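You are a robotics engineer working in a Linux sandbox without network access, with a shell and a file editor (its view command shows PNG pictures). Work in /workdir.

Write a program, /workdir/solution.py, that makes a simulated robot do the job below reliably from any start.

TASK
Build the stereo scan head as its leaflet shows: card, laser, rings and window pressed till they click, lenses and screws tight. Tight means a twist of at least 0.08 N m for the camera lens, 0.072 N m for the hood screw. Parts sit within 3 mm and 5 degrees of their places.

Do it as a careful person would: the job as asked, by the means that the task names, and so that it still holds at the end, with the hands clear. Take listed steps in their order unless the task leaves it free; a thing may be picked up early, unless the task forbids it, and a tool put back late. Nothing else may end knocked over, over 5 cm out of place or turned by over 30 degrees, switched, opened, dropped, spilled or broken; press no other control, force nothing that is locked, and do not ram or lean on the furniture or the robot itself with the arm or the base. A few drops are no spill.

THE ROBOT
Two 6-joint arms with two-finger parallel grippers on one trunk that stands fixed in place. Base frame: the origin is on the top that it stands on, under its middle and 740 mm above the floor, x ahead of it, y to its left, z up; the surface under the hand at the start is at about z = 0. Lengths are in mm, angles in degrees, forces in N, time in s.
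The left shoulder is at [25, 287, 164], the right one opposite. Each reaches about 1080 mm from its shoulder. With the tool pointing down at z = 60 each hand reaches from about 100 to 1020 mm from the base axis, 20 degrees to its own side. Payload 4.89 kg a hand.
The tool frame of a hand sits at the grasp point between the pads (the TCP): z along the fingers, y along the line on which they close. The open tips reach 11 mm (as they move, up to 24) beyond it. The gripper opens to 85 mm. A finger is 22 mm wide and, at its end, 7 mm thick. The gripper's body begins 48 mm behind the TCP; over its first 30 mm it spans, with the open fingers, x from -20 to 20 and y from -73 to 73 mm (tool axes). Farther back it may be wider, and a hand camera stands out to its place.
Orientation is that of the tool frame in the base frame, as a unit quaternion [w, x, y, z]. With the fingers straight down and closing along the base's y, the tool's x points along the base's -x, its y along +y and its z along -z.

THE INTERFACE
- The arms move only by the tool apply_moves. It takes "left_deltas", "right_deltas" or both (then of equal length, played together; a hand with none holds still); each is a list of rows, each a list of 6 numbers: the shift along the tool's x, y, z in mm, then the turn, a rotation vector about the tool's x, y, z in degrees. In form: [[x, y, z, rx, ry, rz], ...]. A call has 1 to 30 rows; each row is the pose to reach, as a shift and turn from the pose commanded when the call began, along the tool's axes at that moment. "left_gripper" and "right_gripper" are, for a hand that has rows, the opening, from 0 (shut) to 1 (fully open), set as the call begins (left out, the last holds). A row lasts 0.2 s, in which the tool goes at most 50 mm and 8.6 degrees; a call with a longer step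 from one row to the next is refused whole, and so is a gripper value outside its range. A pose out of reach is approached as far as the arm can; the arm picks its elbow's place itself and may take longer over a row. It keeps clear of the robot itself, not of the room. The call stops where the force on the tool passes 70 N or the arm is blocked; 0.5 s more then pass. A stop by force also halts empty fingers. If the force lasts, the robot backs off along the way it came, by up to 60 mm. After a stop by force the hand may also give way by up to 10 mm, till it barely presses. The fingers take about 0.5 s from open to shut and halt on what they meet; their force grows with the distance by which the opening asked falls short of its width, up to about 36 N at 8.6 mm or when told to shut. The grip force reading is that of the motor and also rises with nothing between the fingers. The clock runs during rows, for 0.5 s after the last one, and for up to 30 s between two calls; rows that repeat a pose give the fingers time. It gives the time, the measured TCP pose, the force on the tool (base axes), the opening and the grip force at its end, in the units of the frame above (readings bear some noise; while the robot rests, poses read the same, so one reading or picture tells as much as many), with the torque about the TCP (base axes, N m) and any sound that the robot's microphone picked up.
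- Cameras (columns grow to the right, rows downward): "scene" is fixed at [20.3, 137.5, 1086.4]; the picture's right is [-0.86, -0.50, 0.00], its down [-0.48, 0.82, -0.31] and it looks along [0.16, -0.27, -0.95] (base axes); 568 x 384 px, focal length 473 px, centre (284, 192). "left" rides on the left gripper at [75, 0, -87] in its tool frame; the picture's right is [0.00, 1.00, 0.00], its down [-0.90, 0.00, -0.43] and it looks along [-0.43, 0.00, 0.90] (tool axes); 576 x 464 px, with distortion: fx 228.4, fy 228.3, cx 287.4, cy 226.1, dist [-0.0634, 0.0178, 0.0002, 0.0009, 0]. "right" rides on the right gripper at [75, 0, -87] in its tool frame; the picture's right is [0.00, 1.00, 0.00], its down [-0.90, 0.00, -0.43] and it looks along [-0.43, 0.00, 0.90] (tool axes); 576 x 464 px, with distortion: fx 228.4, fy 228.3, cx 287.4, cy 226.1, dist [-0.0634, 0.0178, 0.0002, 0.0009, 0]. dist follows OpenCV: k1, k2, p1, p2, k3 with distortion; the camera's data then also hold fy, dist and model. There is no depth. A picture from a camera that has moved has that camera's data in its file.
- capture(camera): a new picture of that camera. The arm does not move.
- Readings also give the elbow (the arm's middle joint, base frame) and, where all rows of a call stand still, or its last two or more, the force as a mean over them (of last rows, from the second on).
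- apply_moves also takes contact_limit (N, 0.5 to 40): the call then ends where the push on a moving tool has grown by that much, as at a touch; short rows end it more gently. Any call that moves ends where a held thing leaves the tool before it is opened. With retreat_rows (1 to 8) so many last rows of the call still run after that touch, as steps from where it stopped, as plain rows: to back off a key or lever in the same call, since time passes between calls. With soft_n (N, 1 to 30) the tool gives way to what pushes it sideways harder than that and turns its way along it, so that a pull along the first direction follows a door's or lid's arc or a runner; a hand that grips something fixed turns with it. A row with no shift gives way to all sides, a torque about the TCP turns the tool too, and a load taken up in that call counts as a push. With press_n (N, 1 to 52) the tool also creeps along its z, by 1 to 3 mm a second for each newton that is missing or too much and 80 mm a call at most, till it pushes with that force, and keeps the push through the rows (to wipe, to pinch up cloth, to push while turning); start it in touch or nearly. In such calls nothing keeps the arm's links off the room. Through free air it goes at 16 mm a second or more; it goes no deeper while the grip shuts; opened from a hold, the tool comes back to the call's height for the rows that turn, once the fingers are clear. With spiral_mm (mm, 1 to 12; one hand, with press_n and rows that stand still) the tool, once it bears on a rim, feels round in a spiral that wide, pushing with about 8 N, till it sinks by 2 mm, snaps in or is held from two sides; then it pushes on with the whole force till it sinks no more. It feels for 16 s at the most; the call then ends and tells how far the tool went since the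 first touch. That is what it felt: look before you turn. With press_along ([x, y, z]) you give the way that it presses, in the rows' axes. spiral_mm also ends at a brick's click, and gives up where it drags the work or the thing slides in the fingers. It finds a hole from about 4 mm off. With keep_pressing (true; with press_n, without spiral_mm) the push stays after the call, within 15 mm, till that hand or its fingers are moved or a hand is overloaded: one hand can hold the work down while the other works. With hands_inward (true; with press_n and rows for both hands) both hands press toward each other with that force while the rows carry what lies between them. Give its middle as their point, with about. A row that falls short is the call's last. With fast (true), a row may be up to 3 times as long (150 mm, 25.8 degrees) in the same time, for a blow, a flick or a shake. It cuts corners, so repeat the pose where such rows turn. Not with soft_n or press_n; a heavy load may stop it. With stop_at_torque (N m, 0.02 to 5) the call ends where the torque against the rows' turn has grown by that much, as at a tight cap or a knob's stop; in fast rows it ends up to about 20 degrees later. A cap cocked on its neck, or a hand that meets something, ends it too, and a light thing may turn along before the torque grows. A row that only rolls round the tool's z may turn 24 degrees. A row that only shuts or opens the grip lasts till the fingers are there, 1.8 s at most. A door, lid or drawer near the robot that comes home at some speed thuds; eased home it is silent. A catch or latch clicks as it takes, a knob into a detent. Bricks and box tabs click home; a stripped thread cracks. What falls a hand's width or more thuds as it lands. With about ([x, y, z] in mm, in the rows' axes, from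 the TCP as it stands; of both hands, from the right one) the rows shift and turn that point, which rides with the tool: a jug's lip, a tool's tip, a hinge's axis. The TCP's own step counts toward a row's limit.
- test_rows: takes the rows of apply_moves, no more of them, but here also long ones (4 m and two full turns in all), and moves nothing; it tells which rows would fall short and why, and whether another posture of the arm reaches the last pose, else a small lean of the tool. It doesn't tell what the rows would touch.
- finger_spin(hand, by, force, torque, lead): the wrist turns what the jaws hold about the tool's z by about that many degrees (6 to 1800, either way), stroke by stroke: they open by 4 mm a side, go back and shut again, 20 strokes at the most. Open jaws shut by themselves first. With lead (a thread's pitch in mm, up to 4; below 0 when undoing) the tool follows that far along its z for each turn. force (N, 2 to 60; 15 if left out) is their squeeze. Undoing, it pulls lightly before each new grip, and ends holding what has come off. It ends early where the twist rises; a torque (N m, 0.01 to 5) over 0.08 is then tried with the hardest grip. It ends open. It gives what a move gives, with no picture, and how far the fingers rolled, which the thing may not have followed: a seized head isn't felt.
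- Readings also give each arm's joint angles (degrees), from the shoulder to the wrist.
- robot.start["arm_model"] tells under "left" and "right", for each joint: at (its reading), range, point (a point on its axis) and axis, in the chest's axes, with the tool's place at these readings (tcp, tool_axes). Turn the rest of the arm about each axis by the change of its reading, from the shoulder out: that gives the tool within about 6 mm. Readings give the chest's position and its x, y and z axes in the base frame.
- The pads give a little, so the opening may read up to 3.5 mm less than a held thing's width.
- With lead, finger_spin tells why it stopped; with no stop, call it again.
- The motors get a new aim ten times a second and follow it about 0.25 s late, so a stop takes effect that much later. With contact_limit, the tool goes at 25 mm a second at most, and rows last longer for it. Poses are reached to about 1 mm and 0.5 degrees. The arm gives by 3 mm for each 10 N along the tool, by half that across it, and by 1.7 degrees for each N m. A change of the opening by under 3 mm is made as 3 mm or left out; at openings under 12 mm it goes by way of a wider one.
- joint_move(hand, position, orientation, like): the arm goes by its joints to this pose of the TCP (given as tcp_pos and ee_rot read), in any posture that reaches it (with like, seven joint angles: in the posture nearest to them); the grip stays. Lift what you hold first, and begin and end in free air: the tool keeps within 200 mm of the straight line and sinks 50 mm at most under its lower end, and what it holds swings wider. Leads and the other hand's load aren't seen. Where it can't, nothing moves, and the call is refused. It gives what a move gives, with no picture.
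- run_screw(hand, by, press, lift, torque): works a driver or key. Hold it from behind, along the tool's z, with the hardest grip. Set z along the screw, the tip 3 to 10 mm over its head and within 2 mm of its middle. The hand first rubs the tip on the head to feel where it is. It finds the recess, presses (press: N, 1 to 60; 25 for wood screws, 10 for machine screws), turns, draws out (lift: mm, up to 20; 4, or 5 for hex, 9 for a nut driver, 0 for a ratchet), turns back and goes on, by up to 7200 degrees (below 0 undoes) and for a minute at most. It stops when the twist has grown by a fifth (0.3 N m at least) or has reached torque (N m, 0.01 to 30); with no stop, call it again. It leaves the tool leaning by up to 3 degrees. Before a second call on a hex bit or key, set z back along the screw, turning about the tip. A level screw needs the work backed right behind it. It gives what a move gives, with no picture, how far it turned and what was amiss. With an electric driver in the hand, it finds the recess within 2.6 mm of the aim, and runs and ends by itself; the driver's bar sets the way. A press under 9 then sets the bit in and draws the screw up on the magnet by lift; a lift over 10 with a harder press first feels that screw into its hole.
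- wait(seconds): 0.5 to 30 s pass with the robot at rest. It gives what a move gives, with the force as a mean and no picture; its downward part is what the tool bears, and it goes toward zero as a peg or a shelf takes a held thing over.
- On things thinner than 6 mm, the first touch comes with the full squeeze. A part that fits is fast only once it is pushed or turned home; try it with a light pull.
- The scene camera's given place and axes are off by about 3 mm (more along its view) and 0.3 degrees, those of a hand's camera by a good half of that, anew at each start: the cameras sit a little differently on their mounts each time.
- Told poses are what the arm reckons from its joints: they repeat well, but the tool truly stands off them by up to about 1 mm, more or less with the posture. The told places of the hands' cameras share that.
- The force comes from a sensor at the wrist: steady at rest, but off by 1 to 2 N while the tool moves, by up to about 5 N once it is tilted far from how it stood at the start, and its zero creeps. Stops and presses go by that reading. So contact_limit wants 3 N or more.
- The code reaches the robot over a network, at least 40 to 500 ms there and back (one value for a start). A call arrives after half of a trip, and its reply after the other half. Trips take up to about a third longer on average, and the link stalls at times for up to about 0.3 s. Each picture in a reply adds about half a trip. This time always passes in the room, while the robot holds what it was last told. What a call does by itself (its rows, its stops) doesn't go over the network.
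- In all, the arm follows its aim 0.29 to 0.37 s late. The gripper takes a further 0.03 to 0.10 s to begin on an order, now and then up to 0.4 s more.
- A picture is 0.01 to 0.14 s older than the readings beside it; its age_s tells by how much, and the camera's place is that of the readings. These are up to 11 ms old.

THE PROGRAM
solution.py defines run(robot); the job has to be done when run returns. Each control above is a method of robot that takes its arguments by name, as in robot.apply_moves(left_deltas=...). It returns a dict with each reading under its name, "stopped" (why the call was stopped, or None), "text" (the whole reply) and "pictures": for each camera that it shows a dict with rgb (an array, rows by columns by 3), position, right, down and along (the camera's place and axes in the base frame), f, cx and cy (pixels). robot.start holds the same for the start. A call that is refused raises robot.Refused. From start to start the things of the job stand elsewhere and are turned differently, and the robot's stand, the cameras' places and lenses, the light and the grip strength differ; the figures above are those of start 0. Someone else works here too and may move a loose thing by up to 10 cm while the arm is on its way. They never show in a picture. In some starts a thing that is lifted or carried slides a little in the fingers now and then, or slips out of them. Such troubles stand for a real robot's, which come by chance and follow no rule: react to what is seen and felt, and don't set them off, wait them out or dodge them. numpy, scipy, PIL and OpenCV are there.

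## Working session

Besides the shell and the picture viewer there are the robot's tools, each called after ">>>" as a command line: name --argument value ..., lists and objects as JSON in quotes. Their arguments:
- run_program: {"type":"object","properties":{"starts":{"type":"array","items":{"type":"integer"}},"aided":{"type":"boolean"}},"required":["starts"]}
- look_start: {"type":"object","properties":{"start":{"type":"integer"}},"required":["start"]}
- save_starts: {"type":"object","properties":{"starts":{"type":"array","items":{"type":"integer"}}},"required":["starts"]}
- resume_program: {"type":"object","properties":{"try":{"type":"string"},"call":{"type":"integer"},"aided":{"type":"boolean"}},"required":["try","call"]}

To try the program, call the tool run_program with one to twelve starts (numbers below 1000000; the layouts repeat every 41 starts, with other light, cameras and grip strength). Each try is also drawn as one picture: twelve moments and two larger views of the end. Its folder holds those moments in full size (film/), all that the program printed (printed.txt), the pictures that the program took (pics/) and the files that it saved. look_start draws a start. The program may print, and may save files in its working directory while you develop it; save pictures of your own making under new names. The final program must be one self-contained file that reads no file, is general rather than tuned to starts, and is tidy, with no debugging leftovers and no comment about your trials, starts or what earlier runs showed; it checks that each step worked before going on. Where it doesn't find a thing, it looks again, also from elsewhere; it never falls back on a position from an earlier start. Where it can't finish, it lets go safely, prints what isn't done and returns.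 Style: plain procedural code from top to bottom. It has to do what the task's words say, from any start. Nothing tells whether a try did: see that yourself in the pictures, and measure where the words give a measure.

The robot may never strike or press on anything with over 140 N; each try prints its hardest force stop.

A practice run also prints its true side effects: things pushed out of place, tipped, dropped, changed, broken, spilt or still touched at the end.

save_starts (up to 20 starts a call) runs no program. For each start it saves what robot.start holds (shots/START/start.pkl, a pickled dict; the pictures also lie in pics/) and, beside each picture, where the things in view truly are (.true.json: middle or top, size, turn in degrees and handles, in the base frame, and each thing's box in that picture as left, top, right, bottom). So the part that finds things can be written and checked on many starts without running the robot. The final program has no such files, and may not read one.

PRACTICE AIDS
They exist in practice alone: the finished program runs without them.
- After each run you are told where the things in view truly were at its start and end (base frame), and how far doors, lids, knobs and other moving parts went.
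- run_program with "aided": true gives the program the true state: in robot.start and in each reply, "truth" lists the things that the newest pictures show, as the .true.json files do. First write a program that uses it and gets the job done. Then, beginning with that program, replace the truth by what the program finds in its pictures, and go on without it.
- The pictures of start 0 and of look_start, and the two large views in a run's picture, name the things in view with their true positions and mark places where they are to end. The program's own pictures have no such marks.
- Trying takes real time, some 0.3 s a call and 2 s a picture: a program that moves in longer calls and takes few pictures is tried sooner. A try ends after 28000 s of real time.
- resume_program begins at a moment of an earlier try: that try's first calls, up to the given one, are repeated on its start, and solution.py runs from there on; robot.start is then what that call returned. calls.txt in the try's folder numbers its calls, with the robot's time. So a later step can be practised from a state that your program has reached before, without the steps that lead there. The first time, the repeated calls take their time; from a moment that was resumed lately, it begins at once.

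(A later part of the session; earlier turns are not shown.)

>>> run_program --starts '[0,1,2,3,4,5,6,7,9,10,11,13]' --aided true

```text
start 0: the program did not end by itself; ended at 120 s after 77 calls; force stops 0; side effects: none; picture: runs/030_start0/film.png
truly, at the start (base frame, mm): scan head chassis middle [253.0, -59.0, 23.0], turned -92.0 degrees; copper heat sink middle [153.0, -127.0, 17.0], turned 129.0 degrees; camera module middle [16.0, 81.0, 18.0], turned 173.0 degrees; camera module middle [361.0, 216.0, 18.0], turned 138.0 degrees; scan head hood middle [353.0, -50.0, 25.0], turned -90.0 degrees; circuit card middle [379.0, -276.0, 22.0], turned -68.0 degrees; laser module middle [428.0, -174.0, 10.0], turned 91.0 degrees; camera lens middle [139.0, 86.0, 13.0], turned 40.0 degrees; camera lens middle [103.0, -49.0, 13.0], turned -162.0 degrees; lamp ring middle [302.0, 146.0, 6.0], turned -112.0 degrees; lamp ring middle [544.0, 219.0, 6.0], turned -63.0 degrees; laser window middle [156.0, -209.0, 8.0], turned -72.0 degrees; scan head leaflet middle [589.0, -84.0, 133.0], turned -94.0 degrees; target tower middle [335.0, 272.0, 52.0], turned -90.0 degrees; cross screwdriver middle [429.0, -19.0, 15.0], turned -96.0 degrees; target tower middle [335.0, 328.0, 52.0], turned -90.0 degrees
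truly, at the end (base frame, mm): scan head chassis middle [253.0, -59.0, 23.0], turned -92.0 degrees; copper heat sink middle [153.0, -127.0, 17.0], turned 129.0 degrees; camera module middle [16.0, 81.0, 18.0], turned 173.0 degrees; camera module middle [361.0, 216.0, 18.0], turned 138.0 degrees; scan head hood middle [322.0, -17.0, 25.0], turned -90.0 degrees; circuit card middle [379.0, -276.0, 22.0], turned -68.0 degrees; laser module middle [428.0, -174.0, 10.0], turned 91.0 degrees; camera lens middle [139.0, 86.0, 13.0], turned 40.0 degrees; camera lens middle [103.0, -49.0, 13.0], turned -162.0 degrees; hood screw middle [25.0, -265.0, 3.0], turned 40.0 degrees; lamp ring middle [302.0, 146.0, 6.0], turned -112.0 degrees; hood screw middle [170.0, -66.0, 3.0], turned -143.0 degrees; lamp ring middle [544.0, 219.0, 6.0], turned -63.0 degrees; laser window middle [156.0, -209.0, 8.0], turned -72.0 degrees; cross screwdriver middle [429.0, -19.0, 15.0], turned -96.0 degrees; card and screw holder middle [358.0, -284.0, 8.0], turned -68.0 degrees

start 1: the program did not end by itself; ended at 103 s after 77 calls; force stops 0; side effects: none; picture: runs/030_start1/film.png
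truly, at the start (base frame, mm): scan head chassis middle [188.0, -75.0, 23.0], turned 174.0 degrees; copper heat sink middle [241.0, 10.0, 17.0], turned -95.0 degrees; camera module middle [105.0, 110.0, 18.0], turned 29.0 degrees; camera module middle [87.0, 192.0, 18.0], turned 111.0 degrees; scan head hood middle [360.0, -63.0, 25.0], turned -92.0 degrees; circuit card middle [362.0, -271.0, 22.0], turned -59.0 degrees; laser module middle [509.0, -312.0, 10.0], turned 177.0 degrees; camera lens middle [237.0, 102.0, 13.0], turned 133.0 degrees; camera lens middle [149.0, 38.0, 13.0], turned 108.0 degrees; hood screw middle [425.0, -171.0, 3.0], turned -144.0 degrees; lamp ring middle [417.0, 130.0, 6.0], turned 180.0 degrees; lamp ring middle [339.0, 198.0, 6.0], turned 19.0 degrees; laser window middle [188.0, -210.0, 8.0], turned -94.0 degrees; scan head leaflet middle [592.0, -56.0, 133.0], turned -91.0 degrees; cross screwdriver middle [448.0, -26.0, 15.0], turned -86.0 degrees; target tower middle [335.0, 272.0, 52.0], turned -90.0 degrees
truly, at the end (base frame, mm): scan head chassis middle [188.0, -75.0, 23.0], turned 174.0 degrees; copper heat sink middle [241.0, 10.0, 17.0], turned -95.0 degrees; camera module middle [105.0, 110.0, 18.0], turned 29.0 degrees; camera module middle [87.0, 192.0, 18.0], turned 111.0 degrees; scan head hood middle [360.0, -63.0, 25.0], turned -92.0 degrees; circuit card middle [362.0, -271.0, 22.0], turned -59.0 degrees; laser module middle [509.0, -312.0, 10.0], turned 177.0 degrees; camera lens middle [237.0, 102.0, 13.0], turned 133.0 degrees; camera lens middle [149.0, 38.0, 13.0], turned 108.0 degrees; lamp ring middle [417.0, 130.0, 6.0], turned 180.0 degrees; lamp ring middle [339.0, 198.0, 6.0], turned 19.0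 degrees; laser window middle [188.0, -210.0, 8.0], turned -94.0 degrees; card and screw holder middle [343.0, -282.0, 8.0], turned -59.0 degrees; cross screwdriver middle [448.0, -26.0, 15.0], turned -86.0 degrees; green heel post middle [211.0, 272.0, 37.0], turned -90.0 degrees; thumb screw middle [273.0, 272.0, 39.0], turned -90.0 degrees

start 2: the program did not end by itself; ended at 120 s after 77 calls; force stops 0; side effects: none; picture: runs/030_start2/film.png
truly, at the start (base frame, mm): scan head chassis middle [274.0, -80.0, 23.0], turned -86.0 degrees; copper heat sink middle [189.0, -51.0, 17.0], turned 49.0 degrees; camera module middle [259.0, 144.0, 18.0], turned -13.0 degrees; camera module middle [204.0, 95.0, 18.0], turned -24.0 degrees; scan head hood middle [354.0, -79.0, 25.0], turned -90.0 degrees; circuit card middle [370.0, -302.0, 22.0], turned -61.0 degrees; laser module middle [222.0, -471.0, 10.0], turned -45.0 degrees; camera lens middle [459.0, 220.0, 13.0], turned 56.0 degrees; camera lens middle [166.0, -136.0, 13.0], turned -151.0 degrees; lamp ring middle [102.0, 196.0, 6.0], turned 74.0 degrees; lamp ring middle [355.0, 100.0, 6.0], turned -58.0 degrees; laser window middle [221.0, -252.0, 8.0], turned -77.0 degrees; scan head leaflet middle [596.0, -133.0, 133.0], turned -89.0 degrees; cross screwdriver middle [454.0, -78.0, 15.0], turned -88.0 degrees; turntable leaflet middle [517.0, -815.0, 133.0], turned -90.0 degrees; target tower middle [335.0, 222.0, 52.0], turned -90.0 degrees
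truly, at the end (base frame, mm): scan head chassis middle [274.0, -80.0, 23.0], turned -86.0 degrees; copper heat sink middle [189.0, -51.0, 17.0], turned 49.0 degrees; camera module middle [259.0, 144.0, 18.0], turned -13.0 degrees; camera module middle [204.0, 95.0, 18.0], turned -24.0 degrees; scan head hood middle [361.0, -108.0, 25.0], turned -89.0 degrees; laser module middle [222.0, -471.0, 10.0], turned -45.0 degrees; camera lens middle [459.0, 220.0, 13.0], turned 56.0 degrees; camera lens middle [166.0, -136.0, 13.0], turned -151.0 degrees; hood screw middle [111.0, -115.0, 3.0], turned 86.0 degrees; lamp ring middle [102.0, 196.0, 6.0], turned 74.0 degrees; lamp ring middle [355.0, 100.0, 6.0], turned -58.0 degrees; laser window middle [221.0, -252.0, 8.0], turned -77.0 degrees; cross screwdriver middle [454.0, -78.0, 15.0], turned -88.0 degrees; card and screw holder middle [351.0, -313.0, 8.0], turned -61.0 degrees; scan head leaflet middle [596.0, -133.0, 133.0], turned -89.0 degrees; thumb screw middle [273.0, 222.0, 39.0], turned -90.0 degrees

start 3: the program did not end by itself; ended at 92 s after 67 calls; force stops 0; side effects: none; picture: runs/030_start3/film.png
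truly, at the start (base frame, mm): scan head chassis middle [271.0, 11.0, 23.0], turned 90.0 degrees; copper heat sink middle [331.0, -368.0, 17.0], turned -27.0 degrees; camera module middle [127.0, 142.0, 18.0], turned 43.0 degrees; camera module middle [118.0, -113.0, 18.0], turned 3.0 degrees; scan head hood middle [361.0, -25.0, 25.0], turned -88.0 degrees; circuit card middle [380.0, -259.0, 22.0], turned -69.0 degrees; laser module middle [117.0, -273.0, 10.0], turned 40.0 degrees; camera lens middle [219.0, 189.0, 13.0], turned -17.0 degrees; camera lens middle [154.0, 222.0, 13.0], turned 80.0 degrees; lamp ring middle [407.0, 267.0, 6.0], turned 101.0 degrees; lamp ring middle [354.0, 137.0, 6.0], turned -89.0 degrees; laser window middle [161.0, 21.0, 8.0], turned -22.0 degrees; scan head leaflet middle [587.0, -52.0, 133.0], turned -90.0 degrees; cross screwdriver middle [437.0, -58.0, 15.0], turned -93.0 degrees; target tower middle [335.0, 272.0, 52.0], turned -90.0 degrees; roller middle [333.0, -565.0, 27.0], turned 0.0 degrees
truly, at the end (base frame, mm): scan head chassis middle [271.0, 11.0, 23.0], turned 90.0 degrees; copper heat sink middle [331.0, -368.0, 17.0], turned -27.0 degrees; camera module middle [127.0, 142.0, 18.0], turned 43.0 degrees; camera module middle [118.0, -113.0, 18.0], turned 3.0 degrees; scan head hood middle [361.0, -25.0, 25.0], turned -88.0 degrees; circuit card middle [380.0, -259.0, 22.0], turned -69.0 degrees; laser module middle [117.0, -273.0, 10.0], turned 40.0 degrees; camera lens middle [219.0, 189.0, 13.0], turned -17.0 degrees; camera lens middle [154.0, 222.0, 13.0], turned 80.0 degrees; lamp ring middle [407.0, 267.0, 6.0], turned 101.0 degrees; hood screw middle [226.0, -358.0, 3.0], turned -122.0 degrees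; laser window middle [161.0, 21.0, 8.0], turned -22.0 degrees; cross screwdriver middle [437.0, -58.0, 15.0], turned -93.0 degrees; thumb screw middle [273.0, 272.0, 39.0], turned -90.0 degrees; target tower middle [335.0, 272.0, 52.0], turned -90.0 degrees; green heel post middle [211.0, 272.0, 37.0], turned -90.0 degrees

start 4: the program crashed; ended at 346 s after 209 calls; force stops 0; side effects: none; picture: runs/030_start4/film.png
truly, at the start (base frame, mm): scan head chassis middle [264.0, -53.0, 23.0], turned -90.0 degrees; copper heat sink middle [287.0, -419.0, 17.0], turned -25.0 degrees; camera module middle [167.0, 218.0, 18.0], turned 79.0 degrees; camera module middle [124.0, 126.0, 18.0], turned -16.0 degrees; scan head hood middle [347.0, -53.0, 25.0], turned -95.0 degrees; circuit card middle [380.0, -310.0, 22.0], turned -99.0 degrees; laser module middle [217.0, -251.0, 10.0], turned -117.0 degrees; camera lens middle [435.0, 132.0, 13.0], turned -32.0 degrees; camera lens middle [186.0, 18.0, 13.0], turned -100.0 degrees; lamp ring middle [289.0, 137.0, 6.0], turned -122.0 degrees; lamp ring middle [430.0, 272.0, 6.0], turned -165.0 degrees; laser window middle [112.0, -18.0, 8.0], turned 125.0 degrees; scan head leaflet middle [574.0, -53.0, 133.0], turned -91.0 degrees; card and screw holder middle [358.0, -307.0, 8.0], turned -99.0 degrees; cross screwdriver middle [427.0, -93.0, 15.0], turned -88.0 degrees; set-up leaflet middle [592.0, 520.0, 133.0], turned -90.0 degrees
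truly, at the end (base frame, mm): scan head chassis middle [264.0, -53.0, 23.0], turned -90.0 degrees; copper heat sink middle [287.0, -419.0, 17.0], turned -25.0 degrees; camera module middle [167.0, 218.0, 18.0], turned 79.0 degrees; camera module middle [124.0, 126.0, 18.0], turned -16.0 degrees; scan head hood middle [347.0, -53.0, 25.0], turned -95.0 degrees; circuit card middle [357.0, -284.0, 19.0], turned -98.0 degrees; laser module middle [217.0, -251.0, 10.0], turned -117.0 degrees; camera lens middle [435.0, 132.0, 13.0], turned -32.0 degrees; camera lens middle [186.0, 18.0, 13.0], turned -100.0 degrees; hood screw middle [161.0, -72.0, 3.0], turned -133.0 degrees; lamp ring middle [289.0, 137.0, 6.0], turned -122.0 degrees; lamp ring middle [430.0, 272.0, 6.0], turned -165.0 degrees; laser window middle [112.0, -18.0, 8.0], turned 125.0 degrees; set-up leaflet middle [592.0, 520.0, 133.0], turned -90.0 degrees; target tower middle [335.0, 328.0, 52.0], turned -90.0 degrees
chassis: done
the card slipped out of the left hand; trying again
too many surveys

start 5: the program ran to its end; ended at 2075 s after 659 calls; force stops 0; side effects: none; picture: runs/030_start5/film.png
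truly, at the start (base frame, mm): scan head chassis middle [258.0, -50.0, 23.0], turned -90.0 degrees; camera module middle [183.0, -63.0, 18.0], turned -57.0 degrees; camera module middle [407.0, 70.0, 18.0], turned -104.0 degrees; circuit card middle [385.0, -276.0, 22.0], turned -94.0 degrees; laser module middle [216.0, -296.0, 10.0], turned 163.0 degrees; camera lens middle [222.0, 204.0, 13.0], turned 155.0 degrees; hood screw middle [452.0, -195.0, 3.0], turned 145.0 degrees; lamp ring middle [316.0, 138.0, 6.0], turned -110.0 degrees; hood screw middle [361.0, 20.0, 3.0], turned 12.0 degrees; lamp ring middle [341.0, -78.0, 6.0], turned 87.0 degrees; laser window middle [313.0, -403.0, 8.0], turned -64.0 degrees; scan head leaflet middle [580.0, 43.0, 133.0], turned -89.0 degrees; cross screwdriver middle [423.0, -68.0, 15.0], turned -91.0 degrees; card and screw holder middle [362.0, -274.0, 8.0], turned -94.0 degrees; target tower middle [335.0, 272.0, 52.0], turned -90.0 degrees; roller middle [333.0, -565.0, 27.0], turned 0.0 degrees
truly, at the end (base frame, mm): scan head chassis middle [260.0, -44.0, 23.0], turned -91.0 degrees; camera module middle [260.0, -112.0, 24.0], turned -1.0 degrees; camera module middle [261.0, 24.0, 24.0], turned 89.0 degrees; scan head hood middle [261.0, -44.0, 31.0], turned -91.0 degrees; laser module middle [256.0, -64.0, 27.0], turned -84.0 degrees; camera lens middle [133.0, 42.0, 13.0], turned 68.0 degrees; camera lens middle [222.0, 204.0, 13.0], turned 155.0 degrees; hood screw middle [262.0, -145.0, 55.0], turned -40.0 degrees; lamp ring middle [316.0, 138.0, 6.0], turned -110.0 degrees; hood screw middle [259.0, -148.0, 40.0], turned -178.0 degrees; lamp ring middle [341.0, -78.0, 6.0], turned 87.0 degrees; laser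 window middle [313.0, -403.0, 8.0], turned -64.0 degrees; target tower middle [335.0, 328.0, 52.0], turned -90.0 degrees
chassis: done
card: done
sink: done
laser: done
module: done
module: done
the hood does not sit as it should; trying again
hood: done
the screw does not sit as it should; trying again
the screw does not go in; trying again
the screw does not sit as it should; trying again
there is no room to take the screw; trying again
there is no room to take the screw; trying again
there is no room to take the screw; trying again
there is no room to take the screw; trying again
there is no room to take the screw; trying again
there is no room to take the screw; trying again
there is no room to take the screw; trying again
there is no room to take the screw; trying again
there is no room to take the screw; trying again
there is no room to take the screw; trying again
there is no room to take the screw; trying again
there is no room to take the screw; trying again
there is no room to take the screw; trying again
there is no room to take the screw; trying again
not done: screw, screw, lens, lens, ring, ring, window

start 6: the program ran to its end; ended at 1093 s after 426 calls; force stops 0; side effects: none; picture: runs/030_start6/film.png
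truly, at the start (base frame, mm): scan head chassis middle [267.0, -60.0, 23.0], turned -95.0 degrees; camera module middle [141.0, -73.0, 18.0], turned -102.0 degrees; camera module middle [342.0, 186.0, 18.0], turned -68.0 degrees; scan head hood middle [364.0, -32.0, 25.0], turned -90.0 degrees; circuit card middle [398.0, -302.0, 22.0], turned -105.0 degrees; laser module middle [214.0, -307.0, 10.0], turned -175.0 degrees; camera lens middle [516.0, 207.0, 13.0], turned 32.0 degrees; camera lens middle [281.0, 175.0, 13.0], turned -71.0 degrees; lamp ring middle [120.0, 92.0, 6.0], turned 75.0 degrees; lamp ring middle [427.0, 128.0, 6.0], turned 85.0 degrees; laser window middle [128.0, -167.0, 8.0], turned 42.0 degrees; scan head leaflet middle [581.0, -93.0, 133.0], turned -94.0 degrees; cross screwdriver middle [431.0, -39.0, 15.0], turned -91.0 degrees; target tower middle [335.0, 272.0, 52.0], turned -90.0 degrees; card and screw holder middle [377.0, -296.0, 8.0], turned -105.0 degrees; turntable leaflet middle [517.0, -765.0, 133.0], turned -90.0 degrees
truly, at the end (base frame, mm): scan head chassis middle [268.0, -60.0, 23.0], turned -96.0 degrees; camera module middle [261.0, -128.0, 24.0], turned 84.0 degrees; camera module middle [274.0, 7.0, 24.0], turned -96.0 degrees; scan head hood middle [267.0, -60.0, 31.0], turned -96.0 degrees; camera lens middle [516.0, 207.0, 13.0], turned 32.0 degrees; camera lens middle [281.0, 175.0, 13.0], turned -71.0 degrees; hood screw middle [241.0, -199.0, 3.0], turned -15.0 degrees; lamp ring middle [120.0, 92.0, 6.0], turned 75.0 degrees; hood screw middle [161.0, -102.0, 3.0], turned -113.0 degrees; lamp ring middle [427.0, 128.0, 6.0], turned 85.0 degrees; laser window middle [128.0, -167.0, 8.0], turned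 42.0 degrees; set-up leaflet middle [591.0, 520.0, 133.0], turned -90.0 degrees; target tower middle [335.0, 328.0, 52.0], turned -90.0 degrees
chassis: done
card: done
sink: done
laser: done
module: done
module: done
hood: done
the screw slipped out of the left hand; trying again
not done: screw, screw, lens, lens, ring, ring, window

start 7: the program ran to its end; ended at 1900 s after 707 calls; force stops 1, the hardest at 70 N; side effects: none; picture: runs/030_start7/film.png
truly, at the start (base frame, mm): scan head chassis middle [176.0, -68.0, 23.0], turned 1.0 degrees; copper heat sink middle [127.0, -211.0, 17.0], turned -84.0 degrees; camera module middle [109.0, 127.0, 18.0], turned -126.0 degrees; camera module middle [269.0, 187.0, 18.0], turned 11.0 degrees; scan head hood middle [344.0, -51.0, 25.0], turned -87.0 degrees; circuit card middle [367.0, -314.0, 22.0], turned -77.0 degrees; laser module middle [172.0, 11.0, 10.0], turned 104.0 degrees; camera lens middle [247.0, 61.0, 13.0], turned -19.0 degrees; camera lens middle [174.0, 110.0, 13.0], turned -43.0 degrees; hood screw middle [450.0, -316.0, 3.0], turned 23.0 degrees; lamp ring middle [430.0, 69.0, 6.0], turned 1.0 degrees; lamp ring middle [440.0, 262.0, 6.0], turned 128.0 degrees; laser window middle [242.0, -219.0, 8.0], turned 174.0 degrees; scan head leaflet middle [596.0, -77.0, 133.0], turned -89.0 degrees; target tower middle [335.0, 272.0, 52.0], turned -90.0 degrees; target tower middle [335.0, 328.0, 52.0], turned -90.0 degrees
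truly, at the end (base frame, mm): scan head chassis middle [197.0, -82.0, 23.0], turned 58.0 degrees; camera module middle [162.0, -140.0, 24.0], turned 58.0 degrees; scan head hood middle [197.0, -82.0, 31.0], turned 58.0 degrees; laser module middle [211.0, -67.0, 27.0], turned -118.0 degrees; camera lens middle [474.0, -156.0, 13.0], turned 121.0 degrees; camera lens middle [233.0, -24.0, 58.0], turned -30.0 degrees; lamp ring middle [430.0, 69.0, 6.0], turned 1.0 degrees; hood screw middle [251.0, 7.0, 40.0], turned -22.0 degrees; lamp ring middle [440.0, 262.0, 6.0], turned 128.0 degrees; laser window middle [242.0, -219.0, 8.0], turned 174.0 degrees; set-up leaflet middle [592.0, 520.0, 133.0], turned -90.0 degrees; target tower middle [335.0, 328.0, 52.0], turned -90.0 degrees
chassis: done
card: done
sink: done
laser: done
module: done
module: done
hood: done
the screw slipped out of the right hand; trying again
screw: done
the screw slipped out of the right hand; trying again
the right hand missed the screw; trying again
screw: done
lens: done
the lens slipped out of the right hand; trying again
there is no room to take the lens; trying again
there is no room to take the lens; trying again
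there is no room to take the lens; trying again
there is no room to take the lens; trying again
there is no room to take the lens; trying again
there is no room to take the lens; trying again
there is no room to take the lens; trying again
there is no room to take the lens; trying again
there is no room to take the lens; trying again
there is no room to take the lens; trying again
there is no room to take the lens; trying again
there is no room to take the lens; trying again
there is no room to take the lens; trying again
there is no room to take the lens; trying again
there is no room to take the lens; trying again
there is no room to take the lens; trying again
there is no room to take the lens; trying again
there is no room to take the lens; trying again
there is no room to take the lens; trying again
not done: lens, ring, ring, window

start 9: the program did not end by itself; ended at 117 s after 77 calls; force stops 0; side effects: none; picture: runs/030_start9/film.png
truly, at the start (base frame, mm): scan head chassis middle [252.0, -26.0, 23.0], turned -92.0 degrees; copper heat sink middle [405.0, -156.0, 17.0], turned -132.0 degrees; camera module middle [105.0, 132.0, 18.0], turned 15.0 degrees; camera module middle [485.0, 276.0, 18.0], turned 65.0 degrees; scan head hood middle [127.0, -50.0, 25.0], turned -80.0 degrees; circuit card middle [361.0, -308.0, 22.0], turned -96.0 degrees; laser module middle [203.0, -207.0, 10.0], turned -88.0 degrees; camera lens middle [344.0, 24.0, 13.0], turned -143.0 degrees; camera lens middle [237.0, 163.0, 13.0], turned -170.0 degrees; lamp ring middle [132.0, 272.0, 6.0], turned 10.0 degrees; lamp ring middle [396.0, 149.0, 6.0], turned 150.0 degrees; scan head leaflet middle [591.0, -33.0, 133.0], turned -89.0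 degrees; card and screw holder middle [338.0, -306.0, 8.0], turned -96.0 degrees; target tower middle [335.0, 272.0, 52.0], turned -90.0 degrees; cross screwdriver middle [419.0, -12.0, 15.0], turned -84.0 degrees; target tower middle [335.0, 328.0, 52.0], turned -90.0 degrees
truly, at the end (base frame, mm): scan head chassis middle [252.0, -26.0, 23.0], turned -92.0 degrees; copper heat sink middle [405.0, -156.0, 17.0], turned -132.0 degrees; camera module middle [105.0, 132.0, 18.0], turned 15.0 degrees; camera module middle [485.0, 276.0, 18.0], turned 65.0 degrees; scan head hood middle [127.0, -50.0, 25.0], turned -80.0 degrees; laser module middle [203.0, -207.0, 10.0], turned -88.0 degrees; camera lens middle [344.0, 24.0, 13.0], turned -143.0 degrees; camera lens middle [237.0, 163.0, 13.0], turned -170.0 degrees; hood screw middle [198.0, -288.0, 3.0], turned -9.0 degrees; lamp ring middle [132.0, 272.0, 6.0], turned 10.0 degrees; hood screw middle [32.0, -160.0, 3.0], turned 148.0 degrees; lamp ring middle [396.0, 149.0, 6.0], turned 150.0 degrees; laser window middle [100.0, -319.0, 8.0], turned 107.0 degrees; cross screwdriver middle [419.0, -12.0, 15.0], turned -84.0 degrees; card and screw holder middle [338.0, -306.0, 8.0], turned -96.0 degrees; scan head leaflet middle [591.0, -33.0, 133.0], turned -89.0 degrees

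start 10: the program did not end by itself; ended at 64 s after 58 calls; force stops 0; side effects: none; picture: runs/030_start10/film.png
truly, at the start (base frame, mm): scan head chassis middle [308.0, -124.0, 23.0], turned -85.0 degrees; copper heat sink middle [239.0, -242.0, 17.0], turned -82.0 degrees; camera module middle [171.0, 5.0, 18.0], turned -126.0 degrees; camera module middle [326.0, 147.0, 18.0], turned 134.0 degrees; scan head hood middle [404.0, -123.0, 25.0], turned -88.0 degrees; circuit card middle [420.0, -337.0, 22.0], turned -80.0 degrees; laser module middle [302.0, -302.0, 10.0], turned 72.0 degrees; camera lens middle [187.0, -118.0, 13.0], turned 19.0 degrees; camera lens middle [484.0, 89.0, 13.0], turned -163.0 degrees; hood screw middle [218.0, -422.0, 3.0], turned 47.0 degrees; lamp ring middle [225.0, 90.0, 6.0], turned -23.0 degrees; hood screw middle [242.0, -203.0, 3.0], turned -69.0 degrees; lamp ring middle [363.0, 55.0, 6.0], turned 31.0 degrees; laser window middle [536.0, -341.0, 8.0], turned 14.0 degrees; scan head leaflet middle [638.0, -42.0, 133.0], turned -90.0 degrees; card and screw holder middle [398.0, -341.0, 8.0], turned -80.0 degrees
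truly, at the end (base frame, mm): scan head chassis middle [308.0, -124.0, 23.0], turned -85.0 degrees; copper heat sink middle [239.0, -242.0, 17.0], turned -82.0 degrees; camera module middle [171.0, 5.0, 18.0], turned -126.0 degrees; camera module middle [326.0, 147.0, 18.0], turned 134.0 degrees; scan head hood middle [404.0, -123.0, 25.0], turned -88.0 degrees; circuit card middle [420.0, -337.0, 22.0], turned -80.0 degrees; laser module middle [302.0, -302.0, 10.0], turned 72.0 degrees; camera lens middle [187.0, -118.0, 13.0], turned 19.0 degrees; camera lens middle [484.0, 89.0, 13.0], turned -163.0 degrees; hood screw middle [218.0, -422.0, 3.0], turned 47.0 degrees; lamp ring middle [225.0, 90.0, 6.0], turned -23.0 degrees; hood screw middle [242.0, -203.0, 3.0], turned -69.0 degrees; lamp ring middle [363.0, 55.0, 6.0], turned 31.0 degrees; laser window middle [536.0, -341.0, 8.0], turned 14.0 degrees; set-up leaflet middle [642.0, 470.0, 133.0], turned -90.0 degrees

start 11: the program ran to its end; ended at 1320 s after 517 calls; force stops 0; side effects: none; picture: runs/030_start11/film.png
truly, at the start (base frame, mm): scan head chassis middle [178.0, -189.0, 23.0], turned 123.0 degrees; copper heat sink middle [286.0, -421.0, 17.0], turned 16.0 degrees; camera module middle [89.0, 100.0, 18.0], turned -1.0 degrees; camera module middle [341.0, -17.0, 18.0], turned 162.0 degrees; scan head hood middle [408.0, -81.0, 25.0], turned -91.0 degrees; circuit card middle [415.0, -374.0, 22.0], turned -101.0 degrees; laser module middle [240.0, -349.0, 10.0], turned 163.0 degrees; camera lens middle [496.0, 60.0, 13.0], turned 97.0 degrees; camera lens middle [317.0, -164.0, 13.0], turned 1.0 degrees; hood screw middle [383.0, -255.0, 3.0],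 turned 55.0 degrees; lamp ring middle [401.0, 129.0, 6.0], turned -53.0 degrees; lamp ring middle [542.0, 175.0, 6.0], turned 29.0 degrees; laser window middle [490.0, -365.0, 8.0], turned 63.0 degrees; scan head leaflet middle [647.0, -112.0, 133.0], turned -89.0 degrees; roller middle [383.0, -615.0, 27.0], turned 0.0 degrees; card and screw holder middle [393.0, -370.0, 8.0], turned -101.0 degrees
truly, at the end (base frame, mm): scan head chassis middle [176.0, -191.0, 23.0], turned 123.0 degrees; camera module middle [213.0, -249.0, 24.0], turned 33.0 degrees; camera module middle [139.0, -134.0, 24.0], turned -57.0 degrees; scan head hood middle [176.0, -192.0, 31.0], turned 123.0 degrees; camera lens middle [496.0, 60.0, 13.0], turned 97.0 degrees; camera lens middle [317.0, -164.0, 13.0], turned 1.0 degrees; hood screw middle [119.0, -104.0, 40.0], turned -146.0 degrees; lamp ring middle [401.0, 129.0, 6.0], turned -53.0 degrees; hood screw middle [178.0, -350.0, 3.0], turned 10.0 degrees; lamp ring middle [542.0, 175.0, 6.0], turned 29.0 degrees; laser window middle [490.0, -365.0, 8.0], turned 63.0 degrees; set-up leaflet middle [642.0, 470.0, 133.0], turned -90.0 degrees; target tower middle [385.0, 278.0, 52.0], turned -90.0 degrees
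chassis: done
card: done
sink: done
laser: done
module: done
module: done
hood: done
the left hand missed the screw; trying again
the screw does not go in; trying again
screw: done
there is no room to take the screw; trying again
there is no room to take the screw; trying again
there is no room to take the screw; trying again
there is no room to take the screw; trying again
there is no room to take the screw; trying again
there is no room to take the screw; trying again
there is no room to take the screw; trying again
there is no room to take the screw; trying again
there is no room to take the screw; trying again
there is no room to take the screw; trying again
there is no room to take the screw; trying again
there is no room to take the screw; trying again
there is no room to take the screw; trying again
there is no room to take the screw; trying again
there is no room to take the screw; trying again
there is no room to take the screw; trying again
there is no room to take the screw; trying again
there is no room to take the screw; trying again
there is no room to take the screw; trying again
there is no room to take the screw; trying again
there is no room to take the screw; trying again
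there is no room to take the screw; trying again
there is no room to take the screw; trying again
there is no room to take the screw; trying again
not done: screw, lens, lens, ring, ring, window

start 13: the program did not end by itself; ended at 125 s after 77 calls; force stops 0; side effects: none; picture: runs/030_start13/film.png
truly, at the start (base frame, mm): scan head chassis middle [218.0, -374.0, 23.0], turned 92.0 degrees; copper heat sink middle [195.0, -94.0, 17.0], turned 47.0 degrees; camera module middle [215.0, 139.0, 18.0], turned 0.0 degrees; camera module middle [130.0, -106.0, 18.0], turned 30.0 degrees; scan head hood middle [355.0, -71.0, 25.0], turned -75.0 degrees; circuit card middle [385.0, -301.0, 22.0], turned -91.0 degrees; laser module middle [453.0, -364.0, 10.0], turned 147.0 degrees; camera lens middle [92.0, 5.0, 13.0], turned 130.0 degrees; camera lens middle [270.0, 137.0, 13.0], turned 178.0 degrees; lamp ring middle [444.0, 118.0, 6.0], turned -74.0 degrees; hood screw middle [250.0, -147.0, 3.0], turned -126.0 degrees; lamp ring middle [584.0, 78.0, 6.0], turned 80.0 degrees; laser window middle [117.0, -202.0, 8.0], turned -153.0 degrees; cross screwdriver middle [477.0, -72.0, 15.0], turned -85.0 degrees; scan head leaflet middle [632.0, -223.0, 133.0], turned -92.0 degrees; roller middle [383.0, -615.0, 27.0], turned 0.0 degrees
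truly, at the end (base frame, mm): scan head chassis middle [218.0, -374.0, 23.0], turned 92.0 degrees; copper heat sink middle [195.0, -94.0, 17.0], turned 47.0 degrees; camera module middle [215.0, 139.0, 18.0], turned 0.0 degrees; camera module middle [130.0, -106.0, 18.0], turned 30.0 degrees; scan head hood middle [355.0, -71.0, 25.0], turned -75.0 degrees; circuit card middle [385.0, -301.0, 22.0], turned -91.0 degrees; laser module middle [453.0, -364.0, 10.0], turned 147.0 degrees; camera lens middle [92.0, 5.0, 13.0], turned 130.0 degrees; camera lens middle [270.0, 137.0, 13.0], turned 178.0 degrees; hood screw middle [234.0, -80.0, 3.0], turned 156.0 degrees; lamp ring middle [444.0, 118.0, 6.0], turned -74.0 degrees; hood screw middle [250.0, -147.0, 3.0], turned -126.0 degrees; lamp ring middle [584.0, 78.0, 6.0], turned 80.0 degrees; laser window middle [117.0, -202.0, 8.0], turned -153.0 degrees; target tower middle [385.0, 222.0, 52.0], turned -90.0 degrees; cross screwdriver middle [477.0, -72.0, 15.0], turned -85.0 degrees
```

```bash
cd /workdir; dev/rep 030
```

```text
start0 cha117
start1 cha101
start2 cha117
start3 cha90
start4 cha136 car208!l3
start5 cha208 car137p12s sin69p2 las118p2 mod44s mod63p3 hoo178p6! scr1254p37s2q!17l3  3219.57
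start6 cha134 car56p2 sin43s las77 mod54 mod38 hoo64l3 scr623s!  1857.37
start7 cha202 car63s2 sin41 las104p3s mod53 mod59 hoo50 scr447!l3q scr509!2l6sq len195q len174sF!20l3  3008.82
start9 cha114
start10 cha61
start11 cha153 car66s sin86 las85s2 mod62p2 mod44 hoo48 scr753p21!2l6s3 scr20!24  1864.38
start13 cha122
```

```bash
cd /workdir && free -m; cat /sys/fs/cgroup/memory.max 2>/dev/null; dmesg 2>/dev/null | tail -3; tail -3 runs/030_start0/printed.txt; tail -2 runs/030_start10/log.txt | cut -c1-150; for s in 5; do dev/sm 030_start$s "close|> head|grasp|short|passed|way|ribs" 110 | awk '/===== 1 /,0' | head -150 | awk '/probe/{printf "%s;", substr($0,index($0,"] [")+2); next}{print}' | cut -c1-900; done
```

```text
               total        used        free      shared  buff/cache   available
Mem:            3984         366        2815          13        1028        3618
Swap:              0           0           0
#57 snap right by survey
#58 63.8 apply_moves {'right_deltas': 11} r:[437.0, -483.6, 466.8] F[0.3, 0.7, 0.3] w8.0  
===== 1 card 79
 TRUE held card [ 0.3 -1.8 0.1] tilt 0 believed 0.2
 > SLID
 TRUE held card [ 0.5 -2.3 0.2] tilt 0 believed 0.2
[ 0.26 -0.11] 8.2 8.2;[-0.84 0.29] 8.1 8.1;[ 0.06 -0.11] 8.3 8.2;[1.26 0.69] 8.1 7.4;[-0.04 -0.91] 8.4 8.1;[0.86 0.09] 8.5 8.2;[-0.14 0.09] 7.8 7.9;[-1.64 -0.1 ] 8.3 8.0;[ 0.96 -0.21] 8.0 7.9;[0.16 0.19] 7.8 7.8;[-0.64 -0.31] 7.8 7.8;[-0.34 1.29] 7.1 3.6; > pressed 24 True -0.4
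 > top -1.22
 > fitted card True -1.22
===== 2 sink 138
 TRUE held sink [ 0.5 -0.6 0.2] tilt 0 believed 0.3
 TRUE held sink [ 0.8 -0.2 0.3] tilt 0 believed 0.2
[0.3 0.26] 7.6 6.8;[-0.1 0.36] 6.5 -0.1; > top -0.52
 > fitted sink True -0.52
===== 3 laser 169
 TRUE held laser [1.6 0.5 1. ] tilt 90 believed 90.0
 TRUE held laser [0.3 0.1 0.8] tilt 44 believed 44.9
 TRUE held laser [0.7 0.5 0.1] tilt 44 believed 44.9
 > handover [-0.45 0.11 -1.2 0.04 -0.23 -0.19]
 TRUE held laser [ 0.9 -0. 2.6] tilt 1 believed 0.2
[ 0.29 -0.35] 10.06 8.16;[-0.41 -0.25] 11.06 8.06; > pressed 24 True -1.14
 > top -0.02
 > fitted laser True -0.02
===== 4 module 215
 TRUE held module [ 1. -0.2 -0.3] tilt 1 believed 0.2
 > SLID
 TRUE held module [ 0.7 0.2 -0.4] tilt 0 believed 0.3
[-0.05 -0.72] 7.0 0.9; > top 0.18
 > fitted module True 0.18
===== 5 module 238
 TRUE held module [1.2 0.3 0. ] tilt 0 believed 0.1
 TRUE held module [ 1.8 0.5 -0.1] tilt 0 believed 0.2
[-0.02 -0.08] 8.0 7.9;[0.28 0.23] 8.0 7.8;[-1.22 0.02] 7.2 -0.1; > top 0.38
 > fitted module True 0.38
===== 6 hood 268
 TRUE held hood [-0.7 0.1 0.2] tilt 0 believed 0.1
 TRUE held hood [ 1.7 -0. 2.4] tilt 1 believed 0.1
[-0.07 0. ] 8.3 2.4; > top -6.62
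 > fitted hood True -6.62
 > TROUBLE the hood does not sit as it should
 TRUE held hood [ 0.4 -0.4 0.5] tilt 0 believed 0.0
 TRUE held hood [1.5 0.6 6.3] tilt 0 believed 0.3
 TRUE held hood [ 1.5 -0.1 6.3] tilt 1 believed 0.3
[ 0.16 -0.12] 6.0 5.9;[-0.04 -0.32] 6.8 5.9;[0.46 0.78] 6.0 5.9;[-0.14 0.48] 5.8 5.7;[ 0.26 -0.42] 11.9 5.7; > top -2.02
 > fitted hood True -2.02
===== 7 screw 344
 TRUE held screw [-0. -0.2 -0.4] tilt 85 believed 83.2
 TRUE held screw [ 0.2 -0.8 -0.7] tilt 47 believed 44.8
 TRUE held screw [ 0.7 -0.7 0.1] tilt 47 believed 44.8
 > SLID
 > handover [ 1.07 -0.3 -0.14 0.07 0.19 -0.08]
 TRUE held screw [-1. 0.4 0.7] tilt 1 believed 0.3
[0.49 0.1 ] 5.11 5.11; > top -0.85
 > stiff 0
 > top -0.85
 > top -1.02
 > fitted screw False -1.02
 > TROUBLE the screw does not sit as it should
 TRUE held screw [0.5 0.6 0.1] tilt 83 believed 82.8
 TRUE held screw [ 0.8 0.8 -0.9] tilt 45 believed 44.8
 TRUE held screw [ 1.4 0.7 -1. ] tilt 45 believed 44.8
 > handover [ 0.16 0.14 -0.29 0.01 -0.11 0.24]
 TRUE held screw [1.1 0.1 2. ] tilt 1 believed 0.1
[0.2 0.42] 27.51 27.51;[-1.42 -0.95] 27.11 27.11;[0.9 0.21] 27.31 27.31;[-0.41 -0.17] 27.11 27.11;[ 0.19 -0.38] 27.31 27.31;[-0.69 0.83] 26.81 26.81;[-1. -0.06] 27.21 27.21;[ 1.08 -0.9 ] 27.01 27.01;[-0.91 -0.56] 27.21 27.21;[0.72 1.11] 27.11 27.11;[ 1.79 -0.61] 27.21 27.21;[-0.41 -0.57] 27.51 27.51;[0.11 0.82] 26.91 26.91;[-1.28 1.24] 25.81 25.81;[ 0.46 -2.09] 27.31 27.31;[1.21 0.8 ] 27.31 27.31;[-1.71 -0.25] 27.01 27.01;[0.6 0.21] 27.01 27.01;[ 1.17 -1.3 ] 27.01 27.01;[0.9 0.31] 27.01 27.01; > TROUBLE the screw does not go in
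 TRUE held screw [-1.4 -0.3 -0.2] tilt 2 believed 0.2
 TRUE held screw [-1.4 -0.3 0.5] tilt 2 believed 0.3
 > SLID
[ 0.13 -0.23] 25.7 25.7;[-1.06 0.09] 25.4 25.4;[0.85 1.06] 25.7 25.7;[-0.66 0.58] 25.4 25.4;[ 1.23 -0.44] 25.6 25.6;[-0.97 -0.31] 25.4 25.4;[0.54 0.27] 25.7 25.7;[ 0.53 -0.73] 25.6 25.6;[-0.18 -1.02] 25.6 25.6;[-0.85 1.08] 25.5 25.5;[1.94 0.15] 25.6 25.6;[-0.27 -0.02] 25.6 25.6;[0.25 1.27] 25.8 25.8;[0.74 0.17] 25.7 25.7;[-1.35 1.09] 25.3 25.3;[-2.08 -1.5 ] 21.5 21.5; > top -0.65
 > spin the twist at the wrist rose to the torque asked for [ 0.6 0.29 0.4 -0.16 0. 27.31]
 > top -0.65
 > top 5.38
 > fitted screw False 5.38
 > TROUBLE the screw does not sit as it should
 > TROUBLE there is no room to take the screw
 > TROUBLE there is no room to take the screw
 > TROUBLE there is no room to take the screw
 > TROUBLE there is no room to take the screw
 > TROUBLE there is no room to take the screw
 > TROUBLE there is no room to take the screw
 > TROUBLE there is no room to take the screw
 > TROUBLE there is no room to take the screw
 > TROUBLE there is no room to take the screw
 > TROUBLE there is no room to take the screw
 > TROUBLE there is no room to take the screw
 > TROUBLE there is no room to take the screw
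 > TROUBLE there is no room to take the screw
 > TROUBLE there is no room to take the screw
 > cpu 107.0 real 3219.57
```

```bash
cd /workdir && ls && wc -l src/*.py && cat dev/drive.py dev/full.py dev/dbg.py && free -m
```

```text
dev
pics
runs
shots
solution.py
src
start0
v
    1 src/a0_note.py
  163 src/a_geometry.py
  136 src/b_parts.py
  177 src/c_vision.py
  332 src/d_motion.py
  202 src/e_finding.py
   53 src/f_clutter.py
  222 src/g_survey.py
  162 src/h_grips.py
  188 src/i_handling.py
  191 src/j_fitting.py
  114 src/k_job.py
 1941 total
_ts=take_stock; CNT=[0]
def take_stock(robot):
    CNT[0]+=1
    if CNT[0]>3: raise SystemExit('too many surveys')
    _ts(robot)
_ds=do_step
def do_step(robot,kind,seat):
    i=len(fitted()); log('=====',i,kind,robot.n); ok=_ds(robot,kind,seat); save_state(robot,f'{i}'); return ok
_run=run
def run(robot):
    t=time.time(); _run(Spy(robot)); note('cpu',time.process_time(),'real',time.time()-t)
def resume(robot,path,last=99):
    robot=Spy(robot); take_in(robot.start); load_state(robot,path)
    steps=[("chassis", shift()), *STEPS][len(fitted()):last+1]
    while steps and do_step(robot,*steps[0]): steps.pop(0)
    clear_hands(robot); print('left',[k for k,_ in steps])
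exec(open('/workdir/dev/dbg.py').read())
exec(open('/workdir/dev/drive.py').read())
"""development wrapper: logging robot, truth helpers"""
exec(open('/workdir/dev/lib.py').read())
NAMES={'scan head chassis':'chassis','copper heat sink':'sink','camera module':'module','scan head hood':'hood','circuit card':'card','laser module':'laser','camera lens':'lens','lamp ring':'ring','laser window':'window','cross screwdriver':'driver','hood screw':'screw','card and screw holder':'holder'}
STD=('clock','left_tcp','right_tcp','left_ee','right_ee','left_ft','right_ft','left_wrist','right_wrist','left_width','right_width','left_finger','right_finger','left_joint','right_joint','left_elbow','right_elbow','chest','left joints allow','right joints allow')
LOG=open('log.txt','a',buffering=1)
def log(*a): print(*a,file=LOG)
SHOTS=[]; TRUTH={}
class Spy:
    def __init__(s,r): s.r=r; s.start=r.start; s.Refused=r.Refused; s.n=0
    def __getattr__(s,name):
        f=getattr(s.r,name)
        def call(**k):
            s.n+=1; r=f(**k)
            if 'truth' in r: TRUTH['last']=r['truth']
            if name in('capture','test_rows'): return r
            hs=[h for h in HANDS if h+'_deltas' in k or k.get('hand')==h] or HANDS
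            extra=' | '.join(l for l in r['text'].split('\n') if not l.startswith(STD) and not l.startswith('truth'))
            opts={a:(len(b) if a.endswith('deltas') else b) for a,b in k.items()}
            log(f"#{s.n} {r['clock']} {name} {opts}",*[f"{h[0]}:{r[h+'_tcp_pos']} F{r[h+'_ft_force']} w{r[h+'_width']}" for h in hs],extra,'STOP:'+str(r['stopped']) if r['stopped'] else '')
            return r
        return call
_snap=snap
def snap(robot,hand):
    s=_snap(robot,hand); s['n']=robot.n; s['tools']={h:tool(h) for h in HANDS}; s['openings']={h:opening(h) for h in HANDS}
    s['by']=sys._getframe(1).f_code.co_name; s['truth']=TRUTH.get('last'); s['mount']={h:mount[h].copy() for h in HANDS}
    os.makedirs('sh',exist_ok=True); pickle.dump(dict(s,rgb=s['rgb'].astype(np.float16)),open(f"sh/{robot.n:04d}.pkl",'wb'))
    log(f"#{robot.n} snap {hand} by {s['by']}")
    return s
def fmt(T): return f"{T[:3,3]} z{T[:3,2].round(3).tolist()} yaw {heading(T[:3,0]):.1f}"
def truth_of(start):
    seen={}
    for c in ['scene','left','right']:
        for t in json.load(open(f'/workdir/shots/{start}/pics/000_{c}.true.json'))['things']: seen[(t['name'],tuple(t['centre']))]=t
    return list(seen.values())
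def wedge(x,y,yaw):
    T=shift(x,y,0)@turn(z=yaw+90)
    return (T@shift(-96.5,0,0)@turn(y=27),[block(20,420,0,297,x=10)])
def save_state(robot,tag):
    pickle.dump(dict(n=robot.n,things=things,held={h:next((i for i,t in enumerate(things) if t is held[h]),None) for h in HANDS},mount=mount,aim=aim,bench=bench),open(f'state_{tag}.pkl','wb')); log('STATE',tag,'call',robot.n)
def load_state(robot,path):
    d=pickle.load(open(path,'rb')); things[:]=d['things']; mount.update(d['mount']); aim.update(d['aim']); bench.update(d['bench']); robot.n=d['n']
    for h in HANDS: held[h]=None if d['held'][h] is None else things[d['held'][h]]
    if fitted(): add_to_head(fitted()[-1],fitted()[-1]['seat'])
def note(*a): log('  >',*[np.round(x,2) if isinstance(x,(float,np.floating,np.ndarray)) else x for x in a])
def truth_list():
    t=TRUTH.get('last') or []
    return t['things'] if isinstance(t,dict) else t
def audit():
    """compare beliefs with the newest truth"""
    out=[]
    for t in things:
        c=carry(pose_of(t),(0,0,max(s['middle'][2]+s['half'][2] for s in MODELS[t['kind']]['solids'])/2))
        m=[u for u in truth_list() if NAMES.get(u['name'])==t['kind']]
        if m:
            u=min(m,key=lambda u:np.linalg.norm(c-u['centre'])); d=np.array(u['centre'])-c
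            if t['state']=='held': log('  TRUE held',t['kind'],'off in tool axes',np.round(tool(next(h for h in HANDS if held[h] is t))[:3,:3].T@d,1),'tilt',u['tilt'],'believed',round(angle_between(pose_of(t)[:3,2],UP),1))
_snap2=snap
def snap(robot,hand):
    s=_snap(robot,hand); s['n']=robot.n; s['tools']={h:tool(h) for h in HANDS}; s['openings']={h:opening(h) for h in HANDS}
    s['by']=sys._getframe(1).f_code.co_name; s['truth']=TRUTH.get('last'); s['mount']={h:mount[h].copy() for h in HANDS}
    s['things']=[dict(t,pose=pose_of(t)) for t in things]
    os.makedirs('sh',exist_ok=True); pickle.dump(dict(s,rgb=s['rgb'].astype(np.float16)),open(f"sh/{robot.n:04d}.pkl",'wb'))
    log(f"#{robot.n} snap {hand} by {s['by']}")
    if held[hand] and 'last' in TRUTH: audit()
    return s
               total        used        free      shared  buff/cache   available
Mem:            3984         356        2911          13         941        3628
Swap:              0           0           0
```

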